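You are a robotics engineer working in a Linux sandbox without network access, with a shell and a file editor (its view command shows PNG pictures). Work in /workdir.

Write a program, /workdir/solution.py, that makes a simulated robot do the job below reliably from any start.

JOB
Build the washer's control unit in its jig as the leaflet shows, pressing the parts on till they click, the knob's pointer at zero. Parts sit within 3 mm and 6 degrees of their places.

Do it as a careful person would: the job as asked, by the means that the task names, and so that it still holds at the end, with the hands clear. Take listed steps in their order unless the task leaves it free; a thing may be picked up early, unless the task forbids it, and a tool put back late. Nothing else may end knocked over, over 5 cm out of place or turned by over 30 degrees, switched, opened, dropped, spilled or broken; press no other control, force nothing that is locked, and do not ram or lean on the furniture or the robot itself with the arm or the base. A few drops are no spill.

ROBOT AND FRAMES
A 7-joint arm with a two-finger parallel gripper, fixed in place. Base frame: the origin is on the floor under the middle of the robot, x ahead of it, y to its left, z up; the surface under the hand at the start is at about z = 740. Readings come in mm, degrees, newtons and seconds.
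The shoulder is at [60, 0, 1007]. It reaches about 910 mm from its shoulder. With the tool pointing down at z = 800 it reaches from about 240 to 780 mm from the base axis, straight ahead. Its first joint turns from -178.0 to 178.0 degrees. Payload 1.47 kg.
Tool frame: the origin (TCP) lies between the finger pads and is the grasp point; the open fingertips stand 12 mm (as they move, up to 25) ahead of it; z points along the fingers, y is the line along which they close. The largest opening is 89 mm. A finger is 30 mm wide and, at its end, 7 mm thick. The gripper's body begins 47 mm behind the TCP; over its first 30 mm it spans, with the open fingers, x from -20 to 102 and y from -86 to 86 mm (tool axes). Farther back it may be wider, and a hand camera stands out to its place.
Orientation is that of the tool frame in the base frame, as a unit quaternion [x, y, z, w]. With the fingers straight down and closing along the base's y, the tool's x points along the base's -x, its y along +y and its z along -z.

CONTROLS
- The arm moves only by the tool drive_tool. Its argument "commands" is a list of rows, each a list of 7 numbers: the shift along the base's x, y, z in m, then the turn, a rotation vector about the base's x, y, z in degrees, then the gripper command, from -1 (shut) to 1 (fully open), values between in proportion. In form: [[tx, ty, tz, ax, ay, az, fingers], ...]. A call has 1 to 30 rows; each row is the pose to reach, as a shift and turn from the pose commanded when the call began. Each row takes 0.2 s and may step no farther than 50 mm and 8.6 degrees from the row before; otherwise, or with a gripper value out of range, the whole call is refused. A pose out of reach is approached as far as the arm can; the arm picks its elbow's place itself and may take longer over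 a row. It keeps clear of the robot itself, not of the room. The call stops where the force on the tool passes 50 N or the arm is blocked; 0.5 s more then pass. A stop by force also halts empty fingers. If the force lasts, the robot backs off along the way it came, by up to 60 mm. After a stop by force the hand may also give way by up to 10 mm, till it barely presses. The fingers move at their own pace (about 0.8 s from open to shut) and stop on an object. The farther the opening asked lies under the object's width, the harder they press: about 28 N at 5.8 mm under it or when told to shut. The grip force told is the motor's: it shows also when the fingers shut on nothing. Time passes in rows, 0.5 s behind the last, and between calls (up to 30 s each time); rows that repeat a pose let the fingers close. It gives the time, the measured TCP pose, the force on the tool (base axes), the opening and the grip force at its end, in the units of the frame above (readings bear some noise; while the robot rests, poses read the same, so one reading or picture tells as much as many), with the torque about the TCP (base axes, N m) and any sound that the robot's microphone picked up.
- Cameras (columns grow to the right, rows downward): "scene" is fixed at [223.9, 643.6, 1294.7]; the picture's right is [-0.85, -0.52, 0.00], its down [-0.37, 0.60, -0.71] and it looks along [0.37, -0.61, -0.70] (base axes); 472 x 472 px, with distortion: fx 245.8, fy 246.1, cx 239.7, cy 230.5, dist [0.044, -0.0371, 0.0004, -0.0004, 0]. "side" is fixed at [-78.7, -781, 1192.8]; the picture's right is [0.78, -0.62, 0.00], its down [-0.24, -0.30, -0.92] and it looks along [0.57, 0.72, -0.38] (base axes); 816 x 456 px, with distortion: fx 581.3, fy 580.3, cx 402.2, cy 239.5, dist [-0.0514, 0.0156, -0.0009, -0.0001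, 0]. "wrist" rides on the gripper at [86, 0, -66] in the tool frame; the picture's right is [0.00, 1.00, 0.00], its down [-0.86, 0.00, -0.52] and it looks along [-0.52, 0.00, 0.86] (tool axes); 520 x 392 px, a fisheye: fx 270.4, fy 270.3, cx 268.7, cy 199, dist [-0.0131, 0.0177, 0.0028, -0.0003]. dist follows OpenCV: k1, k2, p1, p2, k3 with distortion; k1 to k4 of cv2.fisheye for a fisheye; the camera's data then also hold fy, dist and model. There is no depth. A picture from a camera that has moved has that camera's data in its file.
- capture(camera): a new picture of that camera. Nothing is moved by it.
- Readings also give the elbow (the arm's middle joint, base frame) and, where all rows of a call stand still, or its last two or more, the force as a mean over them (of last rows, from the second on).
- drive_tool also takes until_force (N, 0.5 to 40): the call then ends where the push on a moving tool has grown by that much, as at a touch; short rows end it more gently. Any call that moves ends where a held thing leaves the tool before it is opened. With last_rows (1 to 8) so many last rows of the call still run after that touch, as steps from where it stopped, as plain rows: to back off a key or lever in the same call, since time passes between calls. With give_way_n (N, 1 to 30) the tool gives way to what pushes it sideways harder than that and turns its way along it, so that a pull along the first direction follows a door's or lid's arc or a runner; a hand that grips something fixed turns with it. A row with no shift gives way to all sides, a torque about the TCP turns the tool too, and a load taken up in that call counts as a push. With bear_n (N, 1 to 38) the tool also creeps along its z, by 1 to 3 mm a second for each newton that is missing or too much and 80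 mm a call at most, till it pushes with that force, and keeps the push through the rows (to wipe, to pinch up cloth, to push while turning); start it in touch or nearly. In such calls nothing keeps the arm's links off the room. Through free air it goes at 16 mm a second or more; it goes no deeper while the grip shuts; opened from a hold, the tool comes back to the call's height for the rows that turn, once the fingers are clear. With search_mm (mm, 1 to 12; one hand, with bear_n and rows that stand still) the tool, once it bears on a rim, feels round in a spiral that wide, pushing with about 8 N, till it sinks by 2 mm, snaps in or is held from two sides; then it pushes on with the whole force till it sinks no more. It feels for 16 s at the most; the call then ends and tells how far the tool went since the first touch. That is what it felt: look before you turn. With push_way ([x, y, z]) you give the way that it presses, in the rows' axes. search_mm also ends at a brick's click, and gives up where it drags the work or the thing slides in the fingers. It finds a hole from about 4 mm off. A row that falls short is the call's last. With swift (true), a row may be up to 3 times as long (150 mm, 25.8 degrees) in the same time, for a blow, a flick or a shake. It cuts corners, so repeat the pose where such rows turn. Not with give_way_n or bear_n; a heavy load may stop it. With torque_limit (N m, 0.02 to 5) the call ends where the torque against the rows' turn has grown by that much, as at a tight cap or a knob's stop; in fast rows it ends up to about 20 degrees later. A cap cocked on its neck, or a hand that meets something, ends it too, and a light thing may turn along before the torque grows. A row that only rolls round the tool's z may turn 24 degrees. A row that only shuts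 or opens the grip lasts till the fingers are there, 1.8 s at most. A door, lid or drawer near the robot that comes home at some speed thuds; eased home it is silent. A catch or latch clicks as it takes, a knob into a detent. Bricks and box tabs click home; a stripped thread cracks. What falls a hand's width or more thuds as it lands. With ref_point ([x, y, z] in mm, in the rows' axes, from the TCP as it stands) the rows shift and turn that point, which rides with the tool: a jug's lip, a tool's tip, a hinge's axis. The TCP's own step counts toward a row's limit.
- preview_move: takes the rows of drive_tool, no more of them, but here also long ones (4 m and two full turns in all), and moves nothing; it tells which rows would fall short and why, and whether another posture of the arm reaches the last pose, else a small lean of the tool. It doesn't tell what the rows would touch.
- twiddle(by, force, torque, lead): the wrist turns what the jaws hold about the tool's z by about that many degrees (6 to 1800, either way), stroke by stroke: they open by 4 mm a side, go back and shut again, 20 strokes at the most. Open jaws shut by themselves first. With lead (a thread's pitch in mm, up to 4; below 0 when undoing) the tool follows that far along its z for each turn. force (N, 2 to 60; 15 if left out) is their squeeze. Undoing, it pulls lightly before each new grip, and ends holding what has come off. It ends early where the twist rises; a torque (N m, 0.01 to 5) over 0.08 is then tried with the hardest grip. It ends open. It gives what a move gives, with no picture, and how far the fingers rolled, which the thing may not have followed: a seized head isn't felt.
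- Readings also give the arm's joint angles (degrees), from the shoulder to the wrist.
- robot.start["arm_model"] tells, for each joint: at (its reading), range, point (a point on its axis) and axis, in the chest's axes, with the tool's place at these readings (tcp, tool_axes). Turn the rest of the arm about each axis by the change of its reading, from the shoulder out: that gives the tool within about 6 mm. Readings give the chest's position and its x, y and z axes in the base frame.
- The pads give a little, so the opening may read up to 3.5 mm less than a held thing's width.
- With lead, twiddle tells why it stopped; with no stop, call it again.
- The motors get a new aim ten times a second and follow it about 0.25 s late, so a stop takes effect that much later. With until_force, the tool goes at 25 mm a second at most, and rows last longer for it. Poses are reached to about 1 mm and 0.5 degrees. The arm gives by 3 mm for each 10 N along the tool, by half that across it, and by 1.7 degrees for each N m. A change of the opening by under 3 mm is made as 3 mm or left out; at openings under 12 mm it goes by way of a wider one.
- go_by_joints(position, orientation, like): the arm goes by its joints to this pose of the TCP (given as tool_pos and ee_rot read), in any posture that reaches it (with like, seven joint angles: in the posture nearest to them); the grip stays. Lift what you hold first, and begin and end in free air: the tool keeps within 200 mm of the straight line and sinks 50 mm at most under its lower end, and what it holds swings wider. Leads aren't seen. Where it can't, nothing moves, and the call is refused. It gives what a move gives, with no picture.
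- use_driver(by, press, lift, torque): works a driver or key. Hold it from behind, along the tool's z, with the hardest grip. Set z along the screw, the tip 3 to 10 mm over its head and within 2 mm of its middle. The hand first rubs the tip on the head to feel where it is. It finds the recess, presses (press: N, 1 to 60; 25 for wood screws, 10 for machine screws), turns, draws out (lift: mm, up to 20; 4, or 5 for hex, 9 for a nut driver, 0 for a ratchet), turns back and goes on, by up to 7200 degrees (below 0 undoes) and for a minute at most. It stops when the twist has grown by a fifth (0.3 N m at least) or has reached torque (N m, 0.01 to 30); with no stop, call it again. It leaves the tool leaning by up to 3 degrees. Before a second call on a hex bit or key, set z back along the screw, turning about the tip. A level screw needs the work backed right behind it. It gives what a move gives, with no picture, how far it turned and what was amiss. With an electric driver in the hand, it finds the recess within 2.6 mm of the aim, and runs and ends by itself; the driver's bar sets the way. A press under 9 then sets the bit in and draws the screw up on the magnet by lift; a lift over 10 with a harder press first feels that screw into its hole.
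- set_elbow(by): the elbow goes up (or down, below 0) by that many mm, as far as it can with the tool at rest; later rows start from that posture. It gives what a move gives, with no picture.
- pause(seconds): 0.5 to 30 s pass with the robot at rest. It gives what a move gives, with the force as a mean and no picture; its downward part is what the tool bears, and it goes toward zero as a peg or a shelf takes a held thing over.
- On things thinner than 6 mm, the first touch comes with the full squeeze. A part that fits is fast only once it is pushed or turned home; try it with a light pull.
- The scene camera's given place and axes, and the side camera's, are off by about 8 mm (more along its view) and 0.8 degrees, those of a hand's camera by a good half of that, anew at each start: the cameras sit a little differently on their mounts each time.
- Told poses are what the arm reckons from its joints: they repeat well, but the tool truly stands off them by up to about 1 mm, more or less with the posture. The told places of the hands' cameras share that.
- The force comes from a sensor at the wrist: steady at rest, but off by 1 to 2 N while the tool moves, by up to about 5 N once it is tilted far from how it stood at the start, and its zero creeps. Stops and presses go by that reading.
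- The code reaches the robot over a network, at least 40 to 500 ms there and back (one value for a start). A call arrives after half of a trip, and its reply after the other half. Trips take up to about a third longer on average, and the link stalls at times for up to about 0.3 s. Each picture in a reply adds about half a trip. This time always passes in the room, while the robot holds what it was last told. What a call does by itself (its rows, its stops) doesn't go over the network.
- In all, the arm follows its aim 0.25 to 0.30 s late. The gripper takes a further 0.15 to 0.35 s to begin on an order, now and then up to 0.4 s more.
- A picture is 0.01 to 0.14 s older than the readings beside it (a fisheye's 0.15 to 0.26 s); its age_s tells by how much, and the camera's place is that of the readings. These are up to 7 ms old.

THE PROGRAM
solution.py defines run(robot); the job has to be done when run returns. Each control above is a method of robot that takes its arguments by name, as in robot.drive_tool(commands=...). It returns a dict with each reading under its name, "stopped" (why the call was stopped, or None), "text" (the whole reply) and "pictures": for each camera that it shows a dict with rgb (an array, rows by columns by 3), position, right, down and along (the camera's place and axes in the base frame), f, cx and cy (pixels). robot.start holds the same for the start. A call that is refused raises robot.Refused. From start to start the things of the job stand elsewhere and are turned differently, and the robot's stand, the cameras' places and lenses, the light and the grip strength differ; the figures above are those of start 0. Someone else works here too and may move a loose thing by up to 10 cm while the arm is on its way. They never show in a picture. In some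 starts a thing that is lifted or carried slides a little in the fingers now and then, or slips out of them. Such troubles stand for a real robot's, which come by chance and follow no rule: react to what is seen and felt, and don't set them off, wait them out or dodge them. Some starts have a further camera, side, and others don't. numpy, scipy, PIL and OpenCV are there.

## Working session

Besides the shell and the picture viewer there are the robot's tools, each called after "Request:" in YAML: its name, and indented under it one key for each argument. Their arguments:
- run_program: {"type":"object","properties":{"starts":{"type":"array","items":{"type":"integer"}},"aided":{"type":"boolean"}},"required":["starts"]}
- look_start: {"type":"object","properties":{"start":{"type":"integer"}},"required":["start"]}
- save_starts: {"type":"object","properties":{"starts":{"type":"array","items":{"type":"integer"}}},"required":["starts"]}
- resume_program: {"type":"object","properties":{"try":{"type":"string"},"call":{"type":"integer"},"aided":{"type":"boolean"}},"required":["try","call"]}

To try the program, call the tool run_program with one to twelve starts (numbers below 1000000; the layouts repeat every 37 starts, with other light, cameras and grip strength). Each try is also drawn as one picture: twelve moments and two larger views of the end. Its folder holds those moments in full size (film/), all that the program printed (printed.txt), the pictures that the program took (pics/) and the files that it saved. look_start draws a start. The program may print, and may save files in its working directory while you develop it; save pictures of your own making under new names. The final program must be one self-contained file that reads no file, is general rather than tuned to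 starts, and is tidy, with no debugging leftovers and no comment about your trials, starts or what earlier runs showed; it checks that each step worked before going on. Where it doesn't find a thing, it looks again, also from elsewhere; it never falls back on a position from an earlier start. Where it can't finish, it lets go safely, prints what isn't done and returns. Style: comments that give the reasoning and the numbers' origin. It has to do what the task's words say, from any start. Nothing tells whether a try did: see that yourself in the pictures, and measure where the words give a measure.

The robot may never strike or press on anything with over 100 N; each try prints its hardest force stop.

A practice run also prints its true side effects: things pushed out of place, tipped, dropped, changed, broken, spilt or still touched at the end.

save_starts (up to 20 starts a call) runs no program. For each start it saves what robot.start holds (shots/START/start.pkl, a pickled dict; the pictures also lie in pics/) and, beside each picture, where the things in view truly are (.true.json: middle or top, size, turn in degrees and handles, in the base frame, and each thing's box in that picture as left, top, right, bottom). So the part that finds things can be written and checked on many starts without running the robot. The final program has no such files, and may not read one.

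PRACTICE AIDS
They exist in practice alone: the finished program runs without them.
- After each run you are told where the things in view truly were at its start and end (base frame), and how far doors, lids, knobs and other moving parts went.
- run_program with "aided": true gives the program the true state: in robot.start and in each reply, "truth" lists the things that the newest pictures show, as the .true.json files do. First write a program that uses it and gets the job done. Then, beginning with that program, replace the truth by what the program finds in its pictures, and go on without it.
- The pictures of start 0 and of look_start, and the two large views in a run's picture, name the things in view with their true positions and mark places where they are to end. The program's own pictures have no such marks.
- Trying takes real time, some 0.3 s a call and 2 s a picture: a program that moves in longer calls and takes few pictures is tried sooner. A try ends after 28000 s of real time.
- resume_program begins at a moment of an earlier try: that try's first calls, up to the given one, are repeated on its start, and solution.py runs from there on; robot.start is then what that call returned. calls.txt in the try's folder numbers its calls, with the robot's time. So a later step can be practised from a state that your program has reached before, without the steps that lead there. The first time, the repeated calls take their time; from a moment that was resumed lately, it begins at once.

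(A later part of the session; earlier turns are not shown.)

```bash
cd /workdir; cat src/h_kin.py src/i_plan.py
```

```text
# ---------------------------------------------------------------- the arm

class Kinematics:
    """The arm's joints, from the model in robot.start."""

    # With the elbow bent less than 42 degrees the arm is within 10 mm of full
    # stretch and no longer follows a straight line well.
    LEAST_BEND = 42.0

    def __init__(self, start):
        model, chest = start['arm_model'], np.array(start['chest position'])
        self.at = np.array(model['at'])
        self.low, self.high = np.array(model['range']).T + [[3], [-3]]
        self.low[3] = self.LEAST_BEND
        self.points = np.array(model['point']) + chest
        self.axes = np.array(model['axis']) / np.linalg.norm(model['axis'], axis=1, keepdims=True)
        self.tool = pose(np.array(model['tcp']) + chest, np.array(model['tool_axes']).T)
        self.shoulder = self.points[0]

    def forward(self, joints):
        """The tool's pose, and each joint's place and axis."""
        rotation, offset, points, axes = np.eye(3), np.zeros(3), [], []
        for point, axis, angle in zip(self.points, self.axes, joints - self.at):
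            points.append(rotation @ point + offset)
            axes.append(rotation @ axis)
            own = turn(axis * angle)
            offset = offset + rotation @ (point - own @ point)
            rotation = rotation @ own
        return pose(offset, rotation) @ self.tool, np.array(points), np.array(axes)

    def bearing(self, point):
        return heading(point - self.shoulder)

    def radius(self, point):
        return float(np.linalg.norm((point - self.shoulder)[:2]))

    def at_polar(self, radius, bearing, z):
        return np.array([*(self.shoulder + radius * direction(bearing))[:2], z])

    def solve(self, tool):
        """The elbow-up posture that reaches a pose, or None. The third joint stays at zero."""
        bearing = self.bearing(tool[:3, 3])
        roll = wrap(bearing - heading(tool[:3, 1]) - 90)
        joints, moving = np.array([bearing, 25, 0, 110, 0, 45, roll], float), [0, 1, 3, 4, 5, 6]
        for _ in range(25):
            reached, points, axes = self.forward(joints)
            # 200 mm of lever put turns and shifts on one scale.
            error = np.r_[tool[:3, 3] - reached[:3, 3], 200 * np.radians(turn_of(tool[:3, :3] @ reached[:3, :3].T))]
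            if np.linalg.norm(error) < 0.3:
                joints[[0, 4, 6]] = wrap(joints[[0, 4, 6]])
                return joints if np.all((joints >= self.low) & (joints <= self.high)) else None
            slopes = np.vstack([np.cross(axes, reached[:3, 3] - points).T, 200 * axes.T])[:, moving]
            step = np.degrees(np.linalg.solve(slopes.T @ slopes + 30 * np.eye(6), slopes.T @ error))
            joints[moving] += step * min(1, 30 / np.abs(step).max())
        return None


def hand(position, yaw, lean=0.0):
    """A tool pose, fingers down, with the camera on the side that yaw names.

    A lean above zero swings the fingertips toward that side and raises the camera.
    """
    return flat(*position, yaw) @ spin(y=-lean) @ spin(x=180)


class Dropped(Exception):
    """The part has left the fingers."""


class Arm:
    """The robot's controls in terms of poses."""

    def __init__(self, robot):
        self.robot, self.reply = robot, robot.start
        self.kinematics = Kinematics(robot.start)
        self.aim = self.tool
        self.fingers = 1.0
        self.mount = np.eye(4)
        self.snapped = False    # whether the last catch that was heard snapped in, rather than popped out
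        self.load = None        # the opening at which a part is held

    @property
    def tool(self):
        return pose(self.reply['tool_pos'], Rotation.from_quat(self.reply['ee_rot']).as_matrix())

    @property
    def opening(self):
        return self.reply['grip_width']

    @property
    def joints(self):
        return np.array(self.reply['joint angles'])

    def note(self, reply):
        self.reply = reply
        for sound in re.findall('snap|pop', ' '.join(re.findall('^heard.*', reply['text'], re.MULTILINE))):
            self.snapped = sound == 'snap'
        if reply['stopped']:
            self.aim = self.tool
        if self.load and self.opening < self.load - 4:
            self.load = None
            raise Dropped
        return not reply['stopped']

    def drive(self, poses, **options):
        """One row for each pose. Tells whether the call ran to its end."""
        rows = [[*((p - self.aim)[:3, 3] / 1000), *turn_of(p[:3, :3] @ self.aim[:3, :3].T), self.fingers]
                for p in poses]
        reply = self.robot.drive_tool(commands=[[float(x) for x in row] for row in rows], **options)
        self.aim = poses[-1]
        return self.note(reply)

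    def follow(self, poses, **options):
        return all(self.drive(poses[k:k + 30], **options) for k in range(0, len(poses), 30))

    def line(self, target, step=25.0, **options):
        """A straight move. The last row is repeated, so that the arm is at rest for a picture."""
        start = self.aim
        offset, swing = (target - start)[:3, 3], turn_of(target[:3, :3] @ start[:3, :3].T)
        count = int(max(np.linalg.norm(offset) / step, np.linalg.norm(swing) / 7)) + 1
        poses = [pose(start[:3, 3] + offset * k / count, turn(swing * k / count) @ start[:3, :3])
                 for k in range(1, count + 1)] + [target]
        return self.follow(poses, **options)

    def stay(self, rows, **options):
        return self.drive([self.aim] * rows, **options)

    def open_to(self, opening):
        """Sets the opening that the following rows ask for; the command is linear in it."""
        self.fingers = float(np.clip(opening / 44.4 - 1, -1, 1))

    def sink(self, target, start, force):
        """Down onto a pose from start mm over it, till a touch. Tells whether there was one.

        Friction leaves the joints up to 1 mm short, alike for all of a move in one
        direction. So the miss is read on the way down and taken off the aim.
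        """
        above = shift(z=start) @ target
        self.line(above, 5)
        offset, swing = (above - self.tool)[:3, 3] * (1, 1, 0), above[:3, :3] @ self.tool[:3, :3].T
        aim = pose(target[:3, 3] + offset, swing @ target[:3, :3])
        return not self.drive([shift(z=z) @ aim for z in np.arange(start - 3, -5, -3)], until_force=force)

    def relax(self):
        """Takes the load off without a pull or a shove: after a stop, the arm aims at where it truly is."""
        self.drive([self.aim @ shift(z=z) for z in range(1, 9)], until_force=1.5)

    def by_joints(self, joints):
        target = self.kinematics.forward(joints)[0]
        try:
            reply = self.robot.go_by_joints(
                position=target[:3, 3].tolist(), like=joints.tolist(),
                orientation=Rotation.from_matrix(target[:3, :3]).as_quat().tolist())
        except self.robot.Refused:
            # The same way in rows; 3 degrees of all joints together stay under a row's 50 mm.
            postures = np.linspace(self.joints, joints, int(np.abs(joints - self.joints).sum() / 3) + 2)
            return self.follow([self.kinematics.forward(posture)[0] for posture in postures])
        self.aim = target
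        return self.note(reply)

    def look(self):
        reply = self.robot.capture(camera='wrist')
        return View(reply['pictures']['wrist'], self.tool, self.opening, self.mount)



# ---------------------------------------------------------------- planning

def hand_points(opening):
    """Points on the outside of the fingers, the body and the camera, in the tool frame."""
    tip, inner = tip_depth(opening), opening / 2
    half = np.vstack([
        lattice(np.linspace(-15, 15, 5), (inner, inner + 7.5), tip - np.array([0, 8, 16, 28])),
        lattice((-19, 0, 19), (inner + 20, inner + 36), (tip - 42,)),
        lattice((-20, 10, 40, 70, 102), (0, 43, 86), (-47, -77)),
        lattice((-40, 35, 110), (0, 43, 86), (-85, -120)),
        lattice((-45, 45), (0, 55), (-170,))])
    return np.vstack([half, half * (1, -1, 1)])


def fingertips(width):
    """The corners of the fingers' ends as they hold a part, in the tool frame."""
    return lattice((-15, 15), (-width / 2 - 4, width / 2 + 4), (tip_depth(width),))


def swung(thing, tool, swing):
    """A thing as it is after the hand that holds it has leant on by the swing."""
    return Thing(thing.kind, tool @ spin(y=swing) @ inverse(tool) @ thing.frame)


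@dataclass
class Grasp:
    tool: np.ndarray
    width: float
    use: str                # 'seat': straight to its seat; 'flip': to turn it up; 'shift': to lay it elsewhere; 'fish'
    cost: float = 0.0
    slack: float = 12.0     # how much wider than the part the fingers come
    swing: float = 0.0      # how far the hand leans on before it sets a flipped part down

    @property
    def opening(self):
        return self.width + self.slack


class Planner:
    """Chooses grasps, resting places and routes that the arm reaches and that touch nothing."""

    TRAVEL = 150.0      # the TCP's height in transit: the fingertips pass 58 mm over the finished unit
    APPROACH = 32.0     # the last stretch to a part goes along the fingers
    # The lean at the grasp and the swing of a flip. The hand's body keeps 20 mm off the bench
    # between leans of -28 and 62 degrees, which makes just a quarter turn.
    FLIPS = ((-28, 90), (62, -90), (-28, 65), (62, -65), (50, -65))

    def __init__(self, kinematics, bench):
        self.kinematics, self.bench = kinematics, bench
        self.foot = Bulk(pose(kinematics.shoulder - 150 * UP), np.array([100, 100, 260]), True)    # the arm's own

    def raised(self, tool):
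        return shift(z=max(0.0, self.bench.level + self.TRAVEL - tool[2, 3])) @ tool

    def obstacles(self, but=None):
        return self.bench.furniture() + [thing.bulk for thing in self.bench.things if thing is not but]

    def arm_clearance(self, joints, obstacles):
        """How far the forearm and wrist, taken as 55 mm thick all round, are from the bench and obstacles."""
        _, points, _ = self.kinematics.forward(joints)
        points = np.vstack([np.linspace(points[3], points[5], 7), np.linspace(points[5], points[6], 3)])
        return min(clearance(points, obstacles), points[:, 2].min() - self.bench.level) - 55

    def room(self, tool, opening, obstacles):
        """The hand's clearance on its way in to a pose; zero if the arm can't work there."""
        own = hand_points(opening)
        points = apply(tool, np.vstack([own - (0, 0, back) for back in (0, 16, self.APPROACH)]))
        room = clearance(points, obstacles + [self.foot])
        if room < 0.5 or apply(tool, own[own[:, 2] < -30])[:, 2].min() < self.bench.level + 8:
            return 0.0
        joints = self.kinematics.solve(tool)
        if joints is None or self.arm_clearance(joints, obstacles) < 10 or self.kinematics.solve(self.hover(tool)) is None:
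            return 0.0
        return room

    def hover(self, tool, long=False):
        """Where the last look at a part is taken. The camera stands back, if it can, to see a long one's near end."""
        back = self.raised(tool @ shift(35, 0, -110))
        if long and tool[2, 2] < -0.99 and self.kinematics.solve(back) is not None:
            return back
        return self.raised(tool @ shift(z=-110))

    def set_down(self, tool, width, height):
        """The tool moved up or down till the lowest corner of the fingers is so high over the bench."""
        return shift(z=self.bench.level + height - apply(tool, fingertips(width))[:, 2].min()) @ tool

    def holds(self, thing):
        """Where the fingers can close on a thing: point, yaw, width, slack, and whether that suits its seat."""
        kind, frame = thing.kind, thing.frame
        x, length, width, height = kind.body
        middle, across = apply(frame, (x, 0, height / 2)), heading(frame[:3, 1]) - 90
        if kind.round and abs(frame[2, 2]) > 0.9:
            # The knob's pointer is measured best when it points at the camera.
            return [(middle, across + turned, width, 12, kind is not KNOB or turned == 90) for turned in range(0, 360, 15)]
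        # A long part can't be taken by its ends, nor the selector by foot and shaft.
        spans = {1: width} if kind.long else {1: width, 0: length} if kind is SELECTOR else {1: width, 0: length, 2: height}
        holds = [(middle, heading(frame[:3, axis]) + turned, span, 12, axis == 1 or kind.period == 90)
                 for axis, span in spans.items() for turned in (-90, 90) if abs(frame[2, axis]) < 0.5]
        if kind is FASCIA:
            # Side-on at the end of the reach, the hand leans too far for the whole width:
            # one finger then goes into the window, and the 21 mm of rail are pinched.
            holds += [(apply(frame, (0, 19 * side, 0)), across + turned, 21, 7, False)
                      for side in (-1, 1) for turned in (0, 180)]
        return holds

    def grasps(self, thing):
        """The ways of taking a thing that bring it on: to its seat, or nearer to upright."""
        for point, yaw, span, slack, suits_seat in self.holds(thing):
            if not thing.upright:
                yield from self.flips(thing, yaw, span)
            elif suits_seat:
                yield Grasp(self.set_down(hand(point, yaw), span, thing.kind.tips), span, 'seat')

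    def shifts(self, thing):
        """The ways of taking a thing only to lay it elsewhere: leaning to reach it, or off-centre to clear a neighbour."""
        kind = thing.kind
        top = 2 * (thing.middle[2] - self.bench.level)
        stances = list(product((-20, -10, 0, 10, 20, 28, 36, 44, 52), (0, -8, 8, -16, 16, -24, 24), (0,)))
        stances += product((0, 10), (0,), (-10, 10))
        for (point, yaw, span, slack, _), (lean, side, aside) in product(self.holds(thing), stances):
            low = 2 if not kind.long else kind.tips if slack == 12 else 8
            # A sideways lean lifts one fingertip; it still has to reach 6 mm down the part.
            if side and (kind.round or low + (span + 4) * np.sin(np.radians(abs(side))) > top - (6 if slack == 12 else 0)):
                continue
            tool = hand(point, yaw, lean) @ spin(x=side)
            # Leaning, the pad's lower corner is brought to the part, rather than its middle.
            touch = apply(tool, (aside or np.clip(-lean / 2, -10, 10), 0, tip_depth(span) - 4))
            tool = self.set_down(shift(*(point - touch)[:2]) @ tool, span, low)
            cost = 200 + abs(lean) + 2 * abs(side) + 2 * abs(aside) + 40 * (slack < 12)
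            yield Grasp(tool, span, 'shift', cost, min(slack, 8) if aside else slack)

    def flips(self, thing, yaw, span):
        """Grasps from which a swing about the line of the fingers turns a part's top upward by one face.

        The fingers have to clear the bench both before and after, so their end cuts across the
        part's corner. That leaves too little of the smallest parts: these are swung by 65 degrees
        only, and tip onto the new face when they are let go.
        """
        _, length, width, height = thing.kind.body
        if thing.kind.round:
            length = width = 0      # the pads touch it along a line
        skin = apply(thing.frame, lattice(*(np.linspace(-0.4, 0.4, 5) * size for size in (length, width)),
                                          np.linspace(0.1, 0.9, 5) * height))
        body = thing.points[thing.kind.points[:, 2] < height + 1]
        new_base, new_height = np.ptp(body[:, 2]), np.ptp(body @ direction(yaw))
        tipping = np.degrees(np.arctan2(new_base, new_height))
        if new_height > 40 and not thing.kind.round:
            return
        moves = lattice(np.arange(-20, 21), (0,), np.arange(-32, 8))
        for lean, swing in self.FLIPS:
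            tool = hand(thing.middle, yaw, lean)
            after = swung(thing, tool, swing)
            if after.frame[2, 2] < thing.frame[2, 2] + 0.5 or 90 - abs(swing) > 0.65 * tipping:
                continue
            corners = fingertips(span) + moves[:, None]
            clear = ((apply(tool, corners)[..., 2].min(1) > self.bench.level + 2)
                     & (apply(tool @ spin(y=swing), corners)[..., 2].min(1) > after.points[:, 2].min() + 2))
            on_pad = apply(inverse(tool), skin) - moves[:, None]
            covered = ((np.abs(on_pad[..., 0]) < 14.5) & (on_pad[..., 2] < tip_depth(span) - 0.5)).mean(1) * clear
            best = (covered - 0.002 * np.linalg.norm(moves - (0, 0, 7), axis=1)).argmax()
            if covered[best] > 0.1:
                cost = 100 + 60 * max(0.0, 0.6 - covered[best]) + 25 * (abs(swing) < 90)
                yield Grasp(tool @ pose(moves[best]), span, 'flip', cost, swing=swing)

    def fishing(self, footprint, yaws, lowest, solids):
        """Grasps of something that lies on the solids and is known by its footprint: the narrow and deep ones first."""
        middle, grasps = footprint.mean(0), []
        for yaw, aside in product(yaws, (0, -8, 8)):
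            across = (footprint - middle) @ direction(yaw + 90)
            span = np.ptp(across)
            place = flat(*middle, yaw) @ shift(aside, across.min() + span / 2)
            swept = apply(place, lattice(range(-16, 17, 2), np.arange(-span / 2 - 13, span / 2 + 14, 2), (0,)))
            tips = max([lowest] + [solid.top_over(swept) + 1 for solid in solids]) - self.bench.level
            tool = self.set_down(hand(place[:3, 3], yaw), span, tips)
            if span < 75 and self.room(tool, span + 10, self.bench.furniture(jig=False)):
                # What has dropped onto a socket or peg can't turn, and jams in a grip that is not square to the unit.
                skew = abs(wrap(yaw - yaw_of(self.bench.jig), 90)) > 1
                grasps.append(Grasp(tool, span, 'fish', tips + 0.3 * span + 0.2 * abs(aside) + 4 * skew, 10))
        return sorted(grasps, key=lambda grasp: grasp.cost)

    def plan(self, thing, joints):
        """The best grasp and, unless it serves for the seat, where to set the thing down. None if there is none."""
        obstacles = self.obstacles(but=thing)
        for grasps in (self.grasps, self.shifts):
            rated = []
            for grasp in sorted(grasps(thing), key=lambda grasp: grasp.cost):
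                if len(rated) > 3 and grasp.cost >= min(cost for cost, _ in rated):
                    break
                room = self.room(grasp.tool, grasp.opening, obstacles)
                if room:
                    roll = self.kinematics.solve(grasp.tool)[6]
                    rated.append((grasp.cost + 6 * max(0.0, 8 - room) + (abs(roll) + abs(roll - joints[6])) / 30, grasp))
            # The search for a place takes seconds where there is none, so few grasps get one.
            for _, grasp in sorted(rated, key=itemgetter(0))[:4]:
                place = None if grasp.use == 'seat' else self.resting_place(thing, grasp)
                if grasp.use == 'seat' or place is not None:
                    return grasp, place
        return None

    def resting_place(self, thing, grasp):
        """A free spot within easy reach where the grasp can leave the thing and the next can take it.

        Returns the thing's frame as it is let go and as it then lies, or None.
        """
        kinematics, bench = self.kinematics, self.bench
        held, obstacles = inverse(grasp.tool) @ thing.frame, self.obstacles(but=thing)
        released, settled = (swung(thing, grasp.tool, swing).grounded() for swing in (grasp.swing, 90 * np.sign(grasp.swing)))
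        spots = [kinematics.at_polar(radius, bearing, bench.level)
                 for radius in range(360, 661, 30) for bearing in range(-90, 121, 4)]
        spots.sort(key=lambda spot: np.linalg.norm(spot - thing.middle) + abs(kinematics.radius(spot) - 520))
        facing, own = heading((released @ inverse(held))[:3, 1]) - 90, Thing(thing.kind, settled).bulk.points()
        places = (flat(*spot, kinematics.bearing(spot) - facing + turned)
                  for spot in spots if bench.on_mat(spot, 60) and clearance(spot[None] + 8 * UP, obstacles) > 40
                  for turned in (0, 30, -30, 60, -60, 90, -90, 180))
        free = (place for place in places
                if bench.on_mat(apply(place, own), 30).all() and clearance(apply(place, own), obstacles) > 28)
        for place in islice(free, 400):
            later = self.grasps(Thing(thing.kind, place @ settled))
            if (self.room(place @ released @ inverse(held), grasp.opening, obstacles) > 8
                    and any(self.room(then.tool, then.opening, obstacles) > 3 for then in later)):
                return place @ released, place @ settled
        return None

    def route(self, start, end, points):
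        """Postures from one to the other, such that the points (tool frame) clear the furniture.

        The arm may go directly, draw in before or after it swings round, or both.
        """
        furniture, level = self.bench.furniture() + [self.foot], self.bench.level
        tucked = self.kinematics.solve(hand(self.kinematics.at_polar(430, 0, level + self.TRAVEL + 30), 0))

        def facing(posture, other):
            return np.r_[other[0], posture[1:6], other[6]]

        routes = []
        for stops in ([], [facing(end, start)], [facing(start, end)], [facing(tucked, start), facing(tucked, end)]):
            stops = [start, *stops, end]
            postures = np.vstack([np.linspace(a, b, int(np.abs(b - a).max() / 6) + 2) for a, b in zip(stops, stops[1:])])
            swept = np.vstack([apply(self.kinematics.forward(posture)[0], points) for posture in postures])
            routes.append((min(clearance(swept, furniture), swept[:, 2].min() - level - 30), stops))
            if routes[-1][0] > 25:
                break
        stops = max(routes, key=lambda route: route[0])[1]
        # go_by_joints keeps within 200 mm of the straight line, which holds for swings of up to 70 degrees.
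        return [posture for a, b in zip(stops, stops[1:])
                for posture in np.linspace(a, b, int(abs(b[0] - a[0]) / 70) + 2)[1:]]
```

```bash
cd /workdir; cat dev/story.sh dev/debug.py dev/exp2.py dev/core.py dev/mk.sh; ls runs | tail -12; for s in 24 25; do echo "=== $s"; dev/story.sh 021_start$s 200 | tail -25; done
```

```text
#!/bin/bash
# usage: story.sh RUN [from-pattern] : the drop story of a run
grep -E "=====|LET FALL|TRUTH|footprint|stray|NOTE|!!|descent|DROPPED|pointer|touched|search|SLID" /workdir/runs/$1/log.txt | awk '/=====/{h=$0; next} {if(h){print h; h=""} print}' | sed -E 's/ +/ /g; s/^ ?[0-9.]+ c[0-9]+ //' | cut -c1-${2:-130}


# ---- development only
import pickle as _pk, time as _time
np.set_printoptions(precision=2, suppress=True, linewidth=200)
_LOG = open('log.txt', 'w'); _VIEWS = []
def _fmt(w):
    if isinstance(w, (float, np.floating)): return f'{w:.2f}'
    if isinstance(w, Thing): return f'<{w.kind.name} {w.frame[:2,3].round(1)} {yaw_of(w.frame @ spin(y=0 if w.upright else -90)):.0f} {"" if w.upright else "LYING "}b={w.belief:.2f}>'
    if isinstance(w, Grasp): return f'<{w.use} yaw {heading(w.tool[:3,1])-90:.0f} lean {np.degrees(np.arcsin(w.tool[2,0])):.0f}/{np.degrees(np.arcsin(w.tool[2,1])):.0f}>'
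    if isinstance(w, np.ndarray) and w.shape == (4, 4): return f'[{w[:3,3].round(1)}]'
    if isinstance(w, (tuple, list)): return '(' + ' '.join(_fmt(x) for x in w) + ')'
    return str(w)
def _say(self, *words):
    print(f'{self.arm.reply["clock"]:6.1f} c{self.arm.calls} v{len(_VIEWS)-1}', *map(_fmt, words), file=_LOG, flush=True)
Builder.say = _say
Arm.calls = 0
_note, _look, _build, _run = Arm.note, Arm.look, Builder.build, run
_T0 = _time.time()
def _n(self, reply):
    self.calls += 1
    if _time.process_time() > 400 or _time.time() - _T0 > 2400:
        print('WATCHDOG', _time.process_time(), _time.time() - _T0, file=_LOG, flush=True); raise SystemExit('watchdog')
    heard = [l for l in reply['text'].splitlines() if l.startswith('heard') and 'snap' not in l]
    if heard or reply['stopped'] and 'changed by as much' not in reply['stopped']:
        print(f'{reply["clock"]:6.1f} c{self.calls} !!', reply['stopped'], heard, reply['grip_width'], file=_LOG, flush=True)
    return _note(self, reply)
def _l(self):
    self.calls += 1
    reply = self.robot.capture(camera='wrist'); picture = reply['pictures']['wrist']
    b = _B[0]
    if b.held and reply.get('truth'):
        c = b.carried(); mid = apply(c.frame, (-9.5 if c.kind is HOUSING else 0, 0, c.kind.size[2] / 2))
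        T = reply['truth']; T = T['things'] if isinstance(T, dict) else T
        t = min(T, key=lambda t: np.linalg.norm(np.array(t['centre']) - mid)) if T else None
        if t and np.linalg.norm(np.array(t['centre']) - mid) < 30:
            b.say('   truth in tool', t['name'], (np.array(t['centre']) - mid) @ self.tool[:3, :3], wrap(t.get('yaw', 0) - yaw_of(c.frame), c.kind.period or 1), t.get('tilt'))
    _VIEWS.append(dict(pic=picture, tool=self.tool, w=self.opening, mount=self.mount, level=b.bench.level, mat=b.bench.mat, truth=reply.get('truth'), leaflet=b.bench.leaflet, edge=b.bench.edge, done=list(_DONE),
                       held=b.held and (b.held.kind.name, b.held.frame.copy()), unit=[(t.kind.name, t.frame.copy()) for t in b.unit.values()],
                       things=[(t.kind.name, t.frame.copy()) for t in b.bench.things]))
    _pk.dump(_VIEWS[-1], open(f'v{len(_VIEWS)-1:03d}.pkl', 'wb'))
    return View(picture, self.tool, self.opening, self.mount)
def _b(self, step):
    self.say('=====', step[0].name, step[2])
    _build(self, step); _DONE.append(STEPS.index(step))
_DONE = []
_B = []
_init = Builder.__init__
def _i(self, robot):
    _init(self, robot); _B.append(self)
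Arm.note, Arm.look, Builder.build, Builder.__init__ = _n, _l, _b, _i
def run(robot):
    _go = robot.go_by_joints
    def go(**k):
        try: return _go(**k)
        except robot.Refused as e:
            _B[0].say('!! REFUSED', e, np.array(k['position']), np.array(k['like']), _B[0].arm.joints); raise
    robot.go_by_joints = go
    t = _time.time()
    _run(robot)
    _B[0].say('END', _time.time() - t, _time.process_time())
try:
    import resource as _res
    _res.setrlimit(_res.RLIMIT_CPU, (520, 530))
except Exception as _e:
    print('no rlimit', _e, file=_LOG)


# ---- experiment: let parts fall over the jig
_insert = Builder.insert
_RNG = []
def _tr(b, kind, tag):
    r = b.arm.robot.capture(camera='scene'); b.arm.calls += 1; T = r.get('truth') or []; T = T['things'] if isinstance(T, dict) else T
    for t in T:
        if kind.name.split()[-1] in t['name'] and ('cap' not in kind.name.split() or kind.name.split()[0] in t['name']):
            p = apply(inverse(b.bench.jig), t['centre'])
            b.say(tag, t['name'], p, 'yaw', wrap(t.get('yaw', 0) - yaw_of(b.bench.jig)), 'tilt', t['tilt'])
def _ins(self, base, x, z, fussy):
    if not _RNG:
        seed = int(abs(self.bench.jig[0, 3] * 1000)) + 1; _RNG.extend([np.random.default_rng(seed), set()])
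    rng, seen = _RNG; kind, arm = self.held.kind, self.arm
    forced = (kind, x) in ((RELAY, 110), (GREY_CAP, 68))
    if (kind, x) not in seen and (forced or rng.random() < (P_LONG if kind.long else P_SMALL)):
        seen.add((kind, x))
        target = self.seated(base.frame @ shift(x, 0, z)); mode = 0 if forced else rng.choice(3, p=(.2, .45, .35))
        if mode == 0:
            self.travel(shift(z=26) @ target); v = np.zeros(3); w = 0
        elif mode == 1:
            self.travel(shift(*rng.uniform(-6, 6, 2), rng.uniform(40, 110)) @ target); v = np.zeros(3); w = 0
        else:
            away = (arm.tool[:3, 3] - target[:3, 3]) * (1, 1, 0); away /= np.linalg.norm(away)
            v = -away * rng.uniform(5, 25); w = rng.uniform(-3, 3) * kind.long
            self.travel(shift(*(away * rng.uniform(10, 150 if kind.long else 70) - 5 * v)) @ self.planner.raised(target) @ spin(z=rng.uniform(-25, 25)))
        rows = [[*(k * v / 1000), 0, 0, k * w, -1 if k < 2 else 1] for k in range(1, 8)]
        self.say('LET FALL', mode); arm.load = None
        arm.note(arm.robot.drive_tool(commands=[[float(x) for x in r] for r in rows])); arm.aim = arm.tool; arm.open_to(89)
        arm.line(arm.aim @ shift(z=-30)); arm.stay(5); _tr(self, kind, 'TRUTH')
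        raise Dropped
    seen.add((kind, x))
    return _insert(self, base, x, z, fussy)
Builder.insert = _ins
P_LONG, P_SMALL = .1, .25


_fetch = Builder.fetch
def _fe(self, kind):
    if kind is RING and not getattr(self, 'ringed', 0) and int(self.bench.jig[1, 3]) % 2:
        self.ringed = 1; self.say('NOTE ring marked')
        for t in self.known(RING): t.frame = t.overturned()
    return _fetch(self, kind)
Builder.fetch = _fe
import glob,pickle,sys,os,json,time
for _f in sorted(glob.glob('/workdir/src/[a-y]_*.py')): exec(compile(open(_f).read(),_f,'exec'))
np.set_printoptions(precision=2,suppress=True,linewidth=170)
def loadview(f,mount=np.eye(4)):
    d=pickle.load(open(f,'rb'))
    return View(d['pic'],pose(d['tool_pos'],Rotation.from_quat(d['ee_rot']).as_matrix()),d['w'],mount)
def draw(v,es,frames,k=4,pad=15,full=False):
    px=np.vstack([e.pixels for e in es if len(e.pixels)])
    lo=np.maximum(px.min(0).astype(int)-pad,0); hi=np.minimum(px.max(0).astype(int)+pad,v.rgb.shape[1::-1])
    if full: lo=np.zeros(2,int); hi=np.array(v.rgb.shape[1::-1])
    im=(255*(v.rgb[lo[1]:hi[1],lo[0]:hi[0],::-1]/255.)**.65).astype(np.uint8)
    im=cv2.resize(im,None,fx=k,fy=k,interpolation=cv2.INTER_CUBIC)
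    for e,f in zip(es,frames):
        if not len(e.points): continue
        for p,s in zip(v.project(apply(f,e.points)),e.support(f)):
            q=((p-lo+.5)*k-.5).round().astype(int); cv2.circle(im,tuple(q.tolist()),1,(0,int(255*s),int(255*(1-s))),-1)
    return im
def sheet(ims,f,w=1600,h=None):
    if h: ims=[cv2.resize(i,(max(1,int(i.shape[1]*h/i.shape[0])),h),interpolation=cv2.INTER_AREA) for i in ims]
    rows=[[]]
    for i in ims:
        if rows[-1] and sum(j.shape[1] for j in rows[-1])+i.shape[1]>w: rows.append([])
        rows[-1].append(i)
    W=max(sum(j.shape[1] for j in r) for r in rows); out=[]
    for r in rows:
        H=max(j.shape[0] for j in r); a=np.zeros((H,W,3),np.uint8); x=0
        for j in r: a[:j.shape[0],x:x+j.shape[1]]=j; x+=j.shape[1]
        out.append(a)
    cv2.imwrite(f,np.vstack(out))
def survey(s,mount=np.eye(4)):
    f=sorted(glob.glob(f'/workdir/runs/*_start{s}/survey.pkl'))[0]
    return [View(d['pic'],pose(d['tool_pos'],Rotation.from_quat(d['ee_rot']).as_matrix()),d['w'],mount) for d in pickle.load(open(f,'rb'))]
def truth(s):
    T=[]
    for f in sorted(glob.glob(f'/workdir/shots/{s}/pics/*.true.json')):
        for t in json.load(open(f))['things']:
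            if not any(u['name']==t['name'] and u['centre']==t['centre'] for u in T): T.append(t)
    return T
KINDS={k.name:k for k in SMALL_KINDS+(HOUSING,BOARD,FASCIA,JIG)}
def dv(run,n):
    d=pickle.load(open(f'/workdir/runs/{run}/v{n:03d}.pkl','rb')); v=View(d['pic'],d['tool'],d['w'],d['mount']); v.d=d
    v.unit=[Thing(KINDS[a],b) for a,b in d['unit']]; v.things=[Thing(KINDS[a],b) for a,b in d['things']]
    v.held=d['held'] and Thing(KINDS[d['held'][0]],d['tool']@d['held'][1])
    v.bench=Bench(d['level']); v.bench.mat=d['mat']; v.bench.edge=np.array([[1,0,-3e3]])
    if d['mat'] is not None: v.bench.balance(v)
    for i in d.get('done',[]):
        k,o,x,z=STEPS[i]
        if not k.long:
            t=[t for t in v.unit if t.kind is o][0]; t.shape=t.shape.joined(k.shape,x,z)
    v.bench.jig=v.unit[0].frame if v.unit else None; v.bench.leaflet=d.get('leaflet'); v.bench.things=v.things
    if d.get('edge') is not None: v.bench.edge=d['edge'] if d['edge'].ndim==2 else ConvexHull(d['edge'][:,0]).equations
    v.covers=lambda but:[(t.shape,t.frame) for t in v.unit+[v.held] if t and t is not but]
    return v
def plain(v,k=1):
    return cv2.resize((255*(v.rgb[...,::-1]/255.)**.7).astype(np.uint8),None,fx=k,fy=k,interpolation=cv2.INTER_CUBIC)
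def crop(v,p,r=35,k=6):
    c=v.project(np.array(p,float)).round().astype(int); im=cv2.copyMakeBorder(plain(v),r,r,r,r,0)
    return cv2.resize(im[c[1]:c[1]+2*r,c[0]:c[0]+2*r],None,fx=k,fy=k,interpolation=cv2.INTER_CUBIC)
#!/bin/bash
# usage: mk.sh extra.py ... : builds solution.py from src plus the extra files
cd /workdir; cat src/[a-y]_*.py "$@" > solution.py; python3 -m py_compile solution.py
020_start23
020_start24
020_start25
020_start26
021_start1
021_start2
021_start22
021_start23
021_start24
021_start25
021_start26
021_start4
=== 24
v17 ===== housing 0
v19 LET FALL 2
v19 TRUTH unit housing [-151.9 -136.44 9.68] yaw -38.98 tilt 179
v19 DROPPED [290.18 379.55 901.87] [-73.71 -31.95 161.55]
v25 stray None () None
v36 !! REFUSED it found no way there; nothing moved [ 189.94 -306.22 985.39] [-66.97 -39.76 0. 152.25 -0. 53.5 0.04] [-32.6 -8.6 -6.4 148.4 -4.6 -2.9 3.2]
=== 25
v100 ===== dial ring -74
v101 LET FALL 0
v101 TRUTH dial ring [-75.16 1.1 48.3 ] yaw -110.22 tilt 0
v101 DROPPED [312.01 473.74 842.3 ] [-74.98 0.93 102.6 ]
v105 footprint ([-71.4 2.67 41. ] 656)
v105 stray <dial ring [315.8 472.5] 0 b=1.00> (<fish yaw -225 lean 0/0>) [ 0. 0. 1. 768.7]
v105 NOTE bad grip
v109 footprint ([-71.4 1.56 41. ] 658)
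v109 stray <dial ring [315. 471.7] 0 b=1.00> (<fish yaw -225 lean 0/0>) [ 0. 0. 1. 768.7]
!! None ['heard: pop'] 0.0
v109 NOTE bad grip
v113 footprint ([-70.82 1.76 41. ] 669)
v113 stray <dial ring [315.6 471.4] 0 b=1.00> (<fish yaw -225 lean 0/0>) [ 0. 0. 1. 768.7]
v113 NOTE bad grip
v117 footprint ([-71.31 2.53 41. ] 651)
v117 stray <dial ring [315.7 472.3] 0 b=1.00> (<fish yaw -225 lean 0/0>) [ 0. 0. 1. 768.7]
!! None ['heard: pop'] 0.0
v117 NOTE bad grip
v121 footprint ([-71.28 2.05 41. ] 654)
v121 stray <dial ring [315.4 471.9] 0 b=1.00> (<fish yaw -225 lean 0/0>) [ 0. 0. 1. 768.7]
v121 NOTE bad grip
v125 footprint ([-71.34 1.92 41. ] 655)
v125 stray <dial ring [315.3 471.9] 0 b=1.00> (<fish yaw -225 lean 0/0>) [ 0. 0. 1. 768.7]
v125 NOTE bad grip
v136 !! REFUSED it found no way there; nothing moved [ 189.84 -306.02 984.78] [-67.01 -39.75 0. 152.31 0. 53.44 -0.01] [-34.5 -8.4 -4.3 148.5 -4.1 -3.1 3.3]
```

```bash
cd /workdir; sed -n '/dial ring -74/,$p' runs/021_start25/log.txt | cut -c1-200 | head -40; echo; sed -n '/===== housing/,$p' runs/021_start24/log.txt | cut -c1-260 | head -20; for s in 26 1; do echo "=== $s"; dev/story.sh 021_start$s 200 | tail -22; done
```

```text
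 806.2 c513 v100 ===== dial ring -74
 810.8 c516 v101 seen dial ring <dial ring [562.3  18.6] 0 b=0.57> (<seat yaw -180 lean 0/0> None)
 817.1 c519 v101 gripped 43.50 43.50 27.20 [ 0.01  0.24 -0.06]
 822.8 c522 v101 LET FALL 0
 828.5 c526 v101 TRUTH dial ring [-75.16   1.1   48.3 ] yaw -110.22 tilt 0
 828.5 c526 v101 DROPPED [312.01 473.74 842.3 ] [-74.98   0.93 102.6 ]
 837.3 c534 v103 looked round ()
 846.4 c540 v105 footprint ([-71.4    2.67  41.  ] 656)
 846.4 c540 v105 stray <dial ring [315.8 472.5] 0 b=1.00> (<fish yaw -225 lean 0/0>) [  0.    0.    1.  768.7]
 855.2 c545 v105 gripped 0.00 53.78 22.10 [ 0.33 -0.49 -1.03]
 855.2 c545 v105 NOTE bad grip
 866.1 c554 v107 looked round ()
 875.1 c560 v109 footprint ([-71.4    1.56  41.  ] 658)
 875.1 c560 v109 stray <dial ring [315.  471.7] 0 b=1.00> (<fish yaw -225 lean 0/0>) [  0.    0.    1.  768.7]
 888.5 c565 !! None ['heard: pop'] 0.0
 888.5 c565 v109 gripped 0.00 55.24 22.60 [-0.51  0.09 -1.46]
 888.5 c565 v109 NOTE bad grip
 900.9 c574 v111 looked round ()
 909.9 c580 v113 footprint ([-70.82   1.76  41.  ] 669)
 909.9 c580 v113 stray <dial ring [315.6 471.4] 0 b=1.00> (<fish yaw -225 lean 0/0>) [  0.    0.    1.  768.7]
 919.8 c585 v113 gripped 0.00 59.44 22.80 [ 0.52 -0.14 -2.15]
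 919.8 c585 v113 NOTE bad grip
 930.1 c594 v115 looked round ()
 939.3 c600 v117 footprint ([-71.31   2.53  41.  ] 651)
 939.3 c600 v117 stray <dial ring [315.7 472.3] 0 b=1.00> (<fish yaw -225 lean 0/0>) [  0.    0.    1.  768.7]
 949.3 c605 !! None ['heard: pop'] 0.0
 949.3 c605 v117 gripped 0.00 56.64 22.80 [ 0.38 -0.6  -1.48]
 949.3 c605 v117 NOTE bad grip
 959.1 c614 v119 looked round ()
 968.2 c620 v121 footprint ([-71.28   2.05  41.  ] 654)
 968.2 c620 v121 stray <dial ring [315.4 471.9] 0 b=1.00> (<fish yaw -225 lean 0/0>) [  0.    0.    1.  768.7]
 979.6 c625 v121 gripped 0.00 56.44 21.80 [ 0.49  0.45 -1.35]
 979.6 c625 v121 NOTE bad grip
 989.4 c634 v123 looked round ()
 998.4 c640 v125 footprint ([-71.34   1.92  41.  ] 655)
 998.4 c640 v125 stray <dial ring [315.3 471.9] 0 b=1.00> (<fish yaw -225 lean 0/0>) [  0.    0.    1.  768.7]
1010.7 c645 v125 gripped 0.00 56.06 22.40 [-0.21  0.5  -1.19]
1010.7 c645 v125 NOTE bad grip
1048.8 c682 v136 stock 7 (<grey cap [580.6  84. ] 0 b=0.59> <green cap [506.4 218.2] 0 b=0.75> <red cap [454.7 194. ] 0 b=0.71> <grey cap [446.5 238.8] 0 b=0.66> <grey cap [407.6 248.7] 0 b=0.72> <dis
1048.8 c682 v136 !! REFUSED it found no way there; nothing moved [ 189.84 -306.02  984.78] [-67.01 -39.75   0.   152.31   0.    53.44  -0.01] [-34.5  -8.4  -4.3 148.5  -4.1  -3.1   3.3]

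 109.2 c63 v17 ===== housing 0
 114.8 c66 v18 refitted <housing [ 37.3 481.5] 148 b=0.66> 0.66
 114.8 c66 v18 seen housing <housing [ 37.3 481.5] 148 b=0.66> (<seat yaw -212 lean 0/0> None)
 121.8 c69 v18 gripped 59.10 59.40 27.10 [-0.35 -0.02 -0.43]
 121.8 c70 v18    truth in tool unit housing [-0.58 -0.31  0.52] 0.16 0
 121.8 c70 v19 held [ 0.19 -0.11 -0.33] [ 0.    0.26 -0.14] 0.69
 129.9 c73 v19 LET FALL 2
 135.5 c77 v19 TRUTH unit housing [-151.9  -136.44    9.68] yaw -38.98 tilt 179
 135.5 c77 v19 DROPPED [290.18 379.55 901.87] [-73.71 -31.95 161.55]
 167.8 c96 v25 stray None () None
 213.7 c130 v36 stock 16 (<fascia [273.3 684.9] 160 b=0.64> <circuit board [ 65.5 647.8] 134 b=0.84> <display bezel [556.9  51.2] 119 b=0.65> <buzzer [544.6 161.9] 0 b=0.71> <display module [487.2 150.1] 83 b=0.71> <red cap [437.1  15.8] 0 b=0.80> <grey cap [3
 213.7 c130 v36 !! REFUSED it found no way there; nothing moved [ 189.94 -306.22  985.39] [-66.97 -39.76   0.   152.25  -0.    53.5    0.04] [-32.6  -8.6  -6.4 148.4  -4.6  -2.9   3.2]
 276.7 c164 v47 stock 16 (<fascia [273.4 684.9] 160 b=0.66> <circuit board [ 65.7 647.8] 134 b=0.83> <display bezel [557.   51.1] 119 b=0.64> <buzzer [544.4 161.9] 0 b=0.69> <display module [487.3 149.8] 83 b=0.73> <red cap [437.3  15.5] 0 b=0.81> <capacitor [
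 329.3 c197 v58 stock 16 (<fascia [273.4 684.6] 160 b=0.65> <circuit board [ 65.6 647.3] 134 b=0.85> <display bezel [556.6  50.5] 119 b=0.77> <red cap [437.1  16. ] 0 b=0.65> <buzzer [544.8 162.2] 0 b=0.72> <display module [487.1 150.4] 83 b=0.63> <grey cap [3
 329.3 c197 v58 END 306.88 71.41
=== 26
v41 LET FALL 1
v41 TRUTH buzzer [53.94 9.7 25.99] yaw -26.85 tilt 90
v41 DROPPED [355.87 432.5 879.06] [ 35.83 2.14 139.05]
v45 footprint ([55.82 12.81 19. ] 139)
v45 stray <buzzer [377.5 425.9] 0 b=1.00> (<fish yaw -225 lean 0/0>) [ 0. 0. 1. 747.01]
v45 NOTE bad grip
v49 footprint ([62.52 15.63 11. ] 164)
v49 stray <buzzer [384.3 423.1] 0 b=1.00> (<fish yaw -45 lean 0/0>) [ 0. 0. 1. 739.01]
v49 NOTE bad grip
v53 footprint ([62.85 15.36 13. ] 172)
v53 stray <buzzer [384.3 422.7] 0 b=1.00> (<fish yaw -225 lean 0/0>) [ 0. 0. 1. 741.01]
v53 NOTE bad grip
v57 footprint ([67.82 16.25 13. ] 170)
v57 stray <buzzer [388.4 419.8] 0 b=1.00> (<fish yaw -225 lean 0/0>) [ 0. 0. 1. 741.01]
v57 NOTE bad grip
v61 footprint ([61.89 15.19 20. ] 122)
v61 stray <buzzer [383.5 423.2] 0 b=1.00> (<fish yaw -45 lean 0/0>) [ 0. 0. 1. 748.01]
v61 NOTE bad grip
v65 footprint ([69.04 15.54 16. ] 155)
v65 stray <buzzer [388.8 418.4] 0 b=1.00> (<fish yaw -225 lean 0/0>) [ 0. 0. 1. 744.01]
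v65 NOTE bad grip
v76 !! REFUSED it found no way there; nothing moved [ 189.94 -306.12 985.09] [-66.99 -39.73 0. 152.31 -0. 53.42 0.01] [-37.7 -8.4 -0.7 148.7 -1.7 -3.5 1.2]
=== 1
v26 ===== circuit board 0
v31 SLID [ 0.72 -0. -2.22] 0.04
v45 ===== display module 0
v46 LET FALL 2
!! None ['heard: thud'] 88.4
v46 TRUTH display module [82.18 6.43 31. ] yaw -12.13 tilt 15
v46 DROPPED [553.45 120.32 897.2 ] [ 19.84 -1.98 157.2 ]
v50 footprint ([87.32 6.17 18. ] 623)
v50 stray <display module [561.7 52.9] 0 b=1.00> (<fish yaw -270 lean 0/0>) [ 0. 0. 1. 746.]
v86 !! REFUSED it found no way there; nothing moved [ 189.74 -306.12 985.07] [-67.02 -39.76 0. 152.3 0. 53.45 -0.01] [-34.4 -8.6 -4. 148.5 -1.8 -2.9 1. ]
v115 !! REFUSED it found no way there; nothing moved [ 189.74 -306.12 985.07] [-67.02 -39.76 0. 152.3 0. 53.45 -0.01] [-36.9 -8.6 -2. 148.4 -5.4 -2.5 4.4]
v155 !! REFUSED it found no way there; nothing moved [ 189.74 -306.12 985.07] [-67.02 -39.76 0. 152.3 0. 53.45 -0.01] [-37.9 -8.4 -0.6 148.5 -2.3 -3.1 1.9]
v184 !! REFUSED it found no way there; nothing moved [ 189.74 -306.12 985.07] [-67.02 -39.76 0. 152.3 0. 53.45 -0.01] [-35.3 -8.4 -3.2 148.5 -2.4 -3. 1.8]
v213 !! REFUSED it found no way there; nothing moved [ 189.74 -306.12 985.07] [-67.02 -39.76 0. 152.3 0. 53.45 -0.01] [-34. -8.6 -5.3 148.4 -6.9 -2.9 5.5]
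v242 !! REFUSED it found no way there; nothing moved [ 189.74 -306.12 985.07] [-67.02 -39.76 0. 152.3 0. 53.45 -0.01] [-35.5 -8.4 -2.7 148.5 -0.5 -2.9 0.2]
v289 !! REFUSED it found no way there; nothing moved [ 189.74 -306.12 985.07] [-67.02 -39.76 0. 152.3 0. 53.45 -0.01] [-34.7 -8.4 -4.3 148.5 -5.4 -3. 4.4]
v318 !! REFUSED it found no way there; nothing moved [ 189.74 -306.12 985.07] [-67.02 -39.76 0. 152.3 0. 53.45 -0.01] [-36. -8.4 -2.6 148.7 -2.9 -3.6 2. ]
v347 !! REFUSED it found no way there; nothing moved [ 189.74 -306.12 985.07] [-67.02 -39.76 0. 152.3 0. 53.45 -0.01] [-35.2 -8.5 -3.7 148.5 -4.3 -3. 3.5]
v376 !! REFUSED it found no way there; nothing moved [ 189.74 -306.12 985.07] [-67.02 -39.76 0. 152.3 0. 53.45 -0.01] [-34.8 -8.5 -3.5 148.6 -0.7 -3. 0.3]
v405 !! REFUSED it found no way there; nothing moved [ 189.74 -306.12 985.07] [-67.02 -39.76 0. 152.3 0. 53.45 -0.01] [-35.2 -8.5 -3.8 148.6 -4.8 -3.2 3.8]
v434 !! REFUSED it found no way there; nothing moved [ 189.74 -306.12 985.07] [-67.02 -39.76 0. 152.3 0. 53.45 -0.01] [-35.7 -8.6 -2.8 148.7 -2.2 -3.1 1.5]
v463 !! REFUSED it found no way there; nothing moved [ 189.74 -306.12 985.07] [-67.02 -39.76 0. 152.3 0. 53.45 -0.01] [-34.7 -8.5 -4.8 148.6 -7.7 -3.2 6.4]
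```

```bash
cd /workdir; sed -n '/===== display module/,$p' runs/021_start1/log.txt | grep -v "truth in" | cut -c1-230 | head -40; grep calibrated runs/021_start1/log.txt runs/021_start26/log.txt; for s in 22 23 4 2; do echo "=== $s"; dev/story.sh 021_start$s 150 | grep -A8 -i "ring marked" | head -12; done
```

```text
 330.7 c222 v45 ===== display module 0
 336.2 c225 v46 seen display module <display module [ 501.1 -254.9] 98 b=0.68> (<seat yaw -262 lean 0/0> None)
 343.6 c228 v46 gripped 22.00 21.70 28.00 [-0.4   0.19 -0.11]
 349.6 c231 v46 LET FALL 2
 351.6 c232 !! None ['heard: thud'] 88.4
 354.4 c235 v46 TRUTH display module [82.18  6.43 31.  ] yaw -12.13 tilt 15
 354.4 c235 v46 DROPPED [553.45 120.32 897.2 ] [ 19.84  -1.98 157.2 ]
 361.7 c242 v48 looked round ()
 370.6 c248 v50 footprint ([87.32  6.17 18.  ] 623)
 370.6 c248 v50 stray <display module [561.7  52.9] 0 b=1.00> (<fish yaw -270 lean 0/0>) [  0.   0.   1. 746.]
 379.6 c253 v50 gripped 23.50 46.09 27.50 [ 0.15 -0.46 -1.13]
 381.0 c254 v50 centred [ 0.25 -0.26 -1.53] [ 0.08 -0.08 -0.19] (-0.30 -0.10 1.40) 23.10
 389.1 c259 v50 laid [ 0.2  0.  -4.2] (0.10 -0.10 -0.10) 22.40
 404.1 c272 v54 examined 3 <display module [563.4 -45.6] 89 b=0.70>
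 416.3 c281 v57 looked round ()
 416.3 c281 v57 seen display module None None
 448.8 c314 v68 stock 14 (<fascia [743.8 505.6] -175 b=0.64> <relay [ 453.1 -361.4] 140 b=0.72> <display bezel [ 397.4 -361.3] 132 b=0.68> <green cap [ 490.3 -163.7] 0 b=0.71> <relay [ 439.2 -116.1] 159 b=0.82> <dial ring [435.1 1
 471.0 c324 v72 examined 3 <display module [563.3 -45.7] 89 b=0.71>
 485.8 c333 v75 looked round ()
 485.8 c333 v75 seen display module None None
 515.5 c366 v86 stock 14 (<fascia [744.1 505.5] -175 b=0.65> <relay [ 453.3 -361.4] 138 b=0.71> <display bezel [ 397.7 -361.2] 133 b=0.67> <green cap [ 490.8 -163.6] 0 b=0.69> <relay [ 439.5 -116.2] 159 b=0.80> <dial ring [434.9 1
 515.5 c366 v86 !! REFUSED it found no way there; nothing moved [ 189.74 -306.12  985.07] [-67.02 -39.76   0.   152.3    0.    53.45  -0.01] [-34.4  -8.6  -4.  148.5  -1.8  -2.9   1. ]
 565.9 c400 v97 stock 14 (<fascia [744.9 506.8] -175 b=0.65> <display bezel [ 395.9 -361.1] 133 b=0.77> <green cap [ 490.7 -163.5] 0 b=0.73> <relay [ 439.3 -116. ] 158 b=0.77> <dial ring [435.  172.8] 0 b=0.73> <grey cap [668.8 17
 588.1 c410 v101 examined 3 <display module [563.2 -45.4] 90 b=0.69>
 602.5 c419 v104 looked round ()
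 602.5 c419 v104 seen display module None None
 633.0 c452 v115 stock 14 (<fascia [744.2 505.3] -175 b=0.64> <relay [ 453.2 -361.3] 139 b=0.66> <display bezel [ 397.4 -361.2] 132 b=0.62> <green cap [ 490.4 -163.6] 0 b=0.72> <relay [ 439.4 -116. ] 159 b=0.81> <dial ring [434.9 
 633.0 c452 v115 !! REFUSED it found no way there; nothing moved [ 189.74 -306.12  985.07] [-67.02 -39.76   0.   152.3    0.    53.45  -0.01] [-36.9  -8.6  -2.  148.4  -5.4  -2.5   4.4]
 680.4 c486 v126 stock 14 (<fascia [744.9 506.7] -175 b=0.65> <display bezel [ 396.2 -361. ] 133 b=0.75> <green cap [ 490.4 -163.8] 0 b=0.70> <relay [ 439.3 -116.3] 158 b=0.78> <dial ring [435.1 172.8] 0 b=0.74> <grey cap [669.1 1
 719.3 c519 v137 stock 14 (<fascia [744.2 506.4] -175 b=0.68> <relay [ 452.7 -361.1] 142 b=0.77> <buzzer [ 546.5 -300.8] 7 LYING b=0.63> <display bezel [ 397. -361.] 133 b=0.75> <green cap [ 489.8 -163.9] 0 b=0.72> <display module
 739.6 c529 v141 examined 3 <display module [563.3 -45.5] 89 b=0.69>
 754.8 c538 v144 looked round ()
 754.8 c538 v144 seen display module None None
 789.1 c571 v155 stock 14 (<fascia [743.9 505.3] -175 b=0.65> <relay [ 453.1 -361.1] 139 b=0.77> <display bezel [ 397.4 -361.1] 133 b=0.67> <green cap [ 490.4 -163.3] 0 b=0.70> <relay [ 439.2 -116. ] 159 b=0.81> <dial ring [435.1 
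 789.1 c571 v155 !! REFUSED it found no way there; nothing moved [ 189.74 -306.12  985.07] [-67.02 -39.76   0.   152.3    0.    53.45  -0.01] [-37.9  -8.4  -0.6 148.5  -2.3  -3.1   1.9]
 834.6 c605 v166 stock 14 (<fascia [744.6 506.4] -175 b=0.65> <display bezel [ 396.4 -361.1] 133 b=0.77> <green cap [ 490.4 -163.8] 0 b=0.70> <relay [ 439.2 -116.1] -20 b=0.83> <dial ring [434.8 172.7] 0 b=0.67> <grey cap [669.6 1
 855.6 c615 v170 examined 3 <display module [563.2 -45.4] 89 b=0.70>
 871.4 c624 v173 looked round ()
 871.4 c624 v173 seen display module None None
 901.5 c657 v184 stock 14 (<fascia [743.7 505.2] -175 b=0.64> <relay [ 453.1 -361.7] 140 b=0.70> <display bezel [ 397.6 -361.5] 133 b=0.70> <green cap [ 490.8 -163.7] 0 b=0.73> <relay [ 439.4 -116.3] -21 b=0.79> <dial ring [434.9 
runs/021_start1/log.txt:  65.7 c55 v15 calibrated 740.00 [  2.2    0.77 -10.15] [-0.27  0.27 -0.15] [555.38 140.17] -89.87 0.81
runs/021_start26/log.txt:  85.1 c57 v15 calibrated 740.01 [-0.7   1.93 11.92] [-0.15 -0.03  0.1 ] [329.08 456.4 ] -45.15 0.82
=== 22
=== 23
v104 NOTE ring marked
v127 LET FALL 1
v127 TRUTH dial ring [-72.63 0.11 48. ] yaw -101.01 tilt 0
v127 DROPPED [455.1 62.58 881.7 ] [-72.22 0.21 141.7 ]
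v131 footprint ([-71.63 1.85 40. ] 667)
v131 stray <dial ring [456.7 62. ] 0 b=1.00> (<fish yaw -270 lean 0/0>) [ 0. 0. 1. 768.]
v131 NOTE bad grip
v135 footprint ([-71.68 2.95 40. ] 646)
v135 stray <dial ring [457.8 62.1] 0 b=1.00> (<fish yaw -270 lean 0/0>) [ 0. 0. 1. 768.]
=== 4
=== 2
v98 NOTE ring marked
v133 ===== programme knob -74
v137 pointer -0.53 0.65
v141 ===== grey cap 46
v142 LET FALL 1
v142 TRUTH grey button cap [227.58 69.08 6. ] yaw -94.14 tilt 0
v142 TRUTH grey button cap [119.73 -84.81 6. ] yaw 118.86 tilt 0
v142 DROPPED [400.86 453.46 858.9 ] [ 52.33 -1.69 118.9 ]
v146 footprint ([ 57.05 -19.96 43. ] 123)
```

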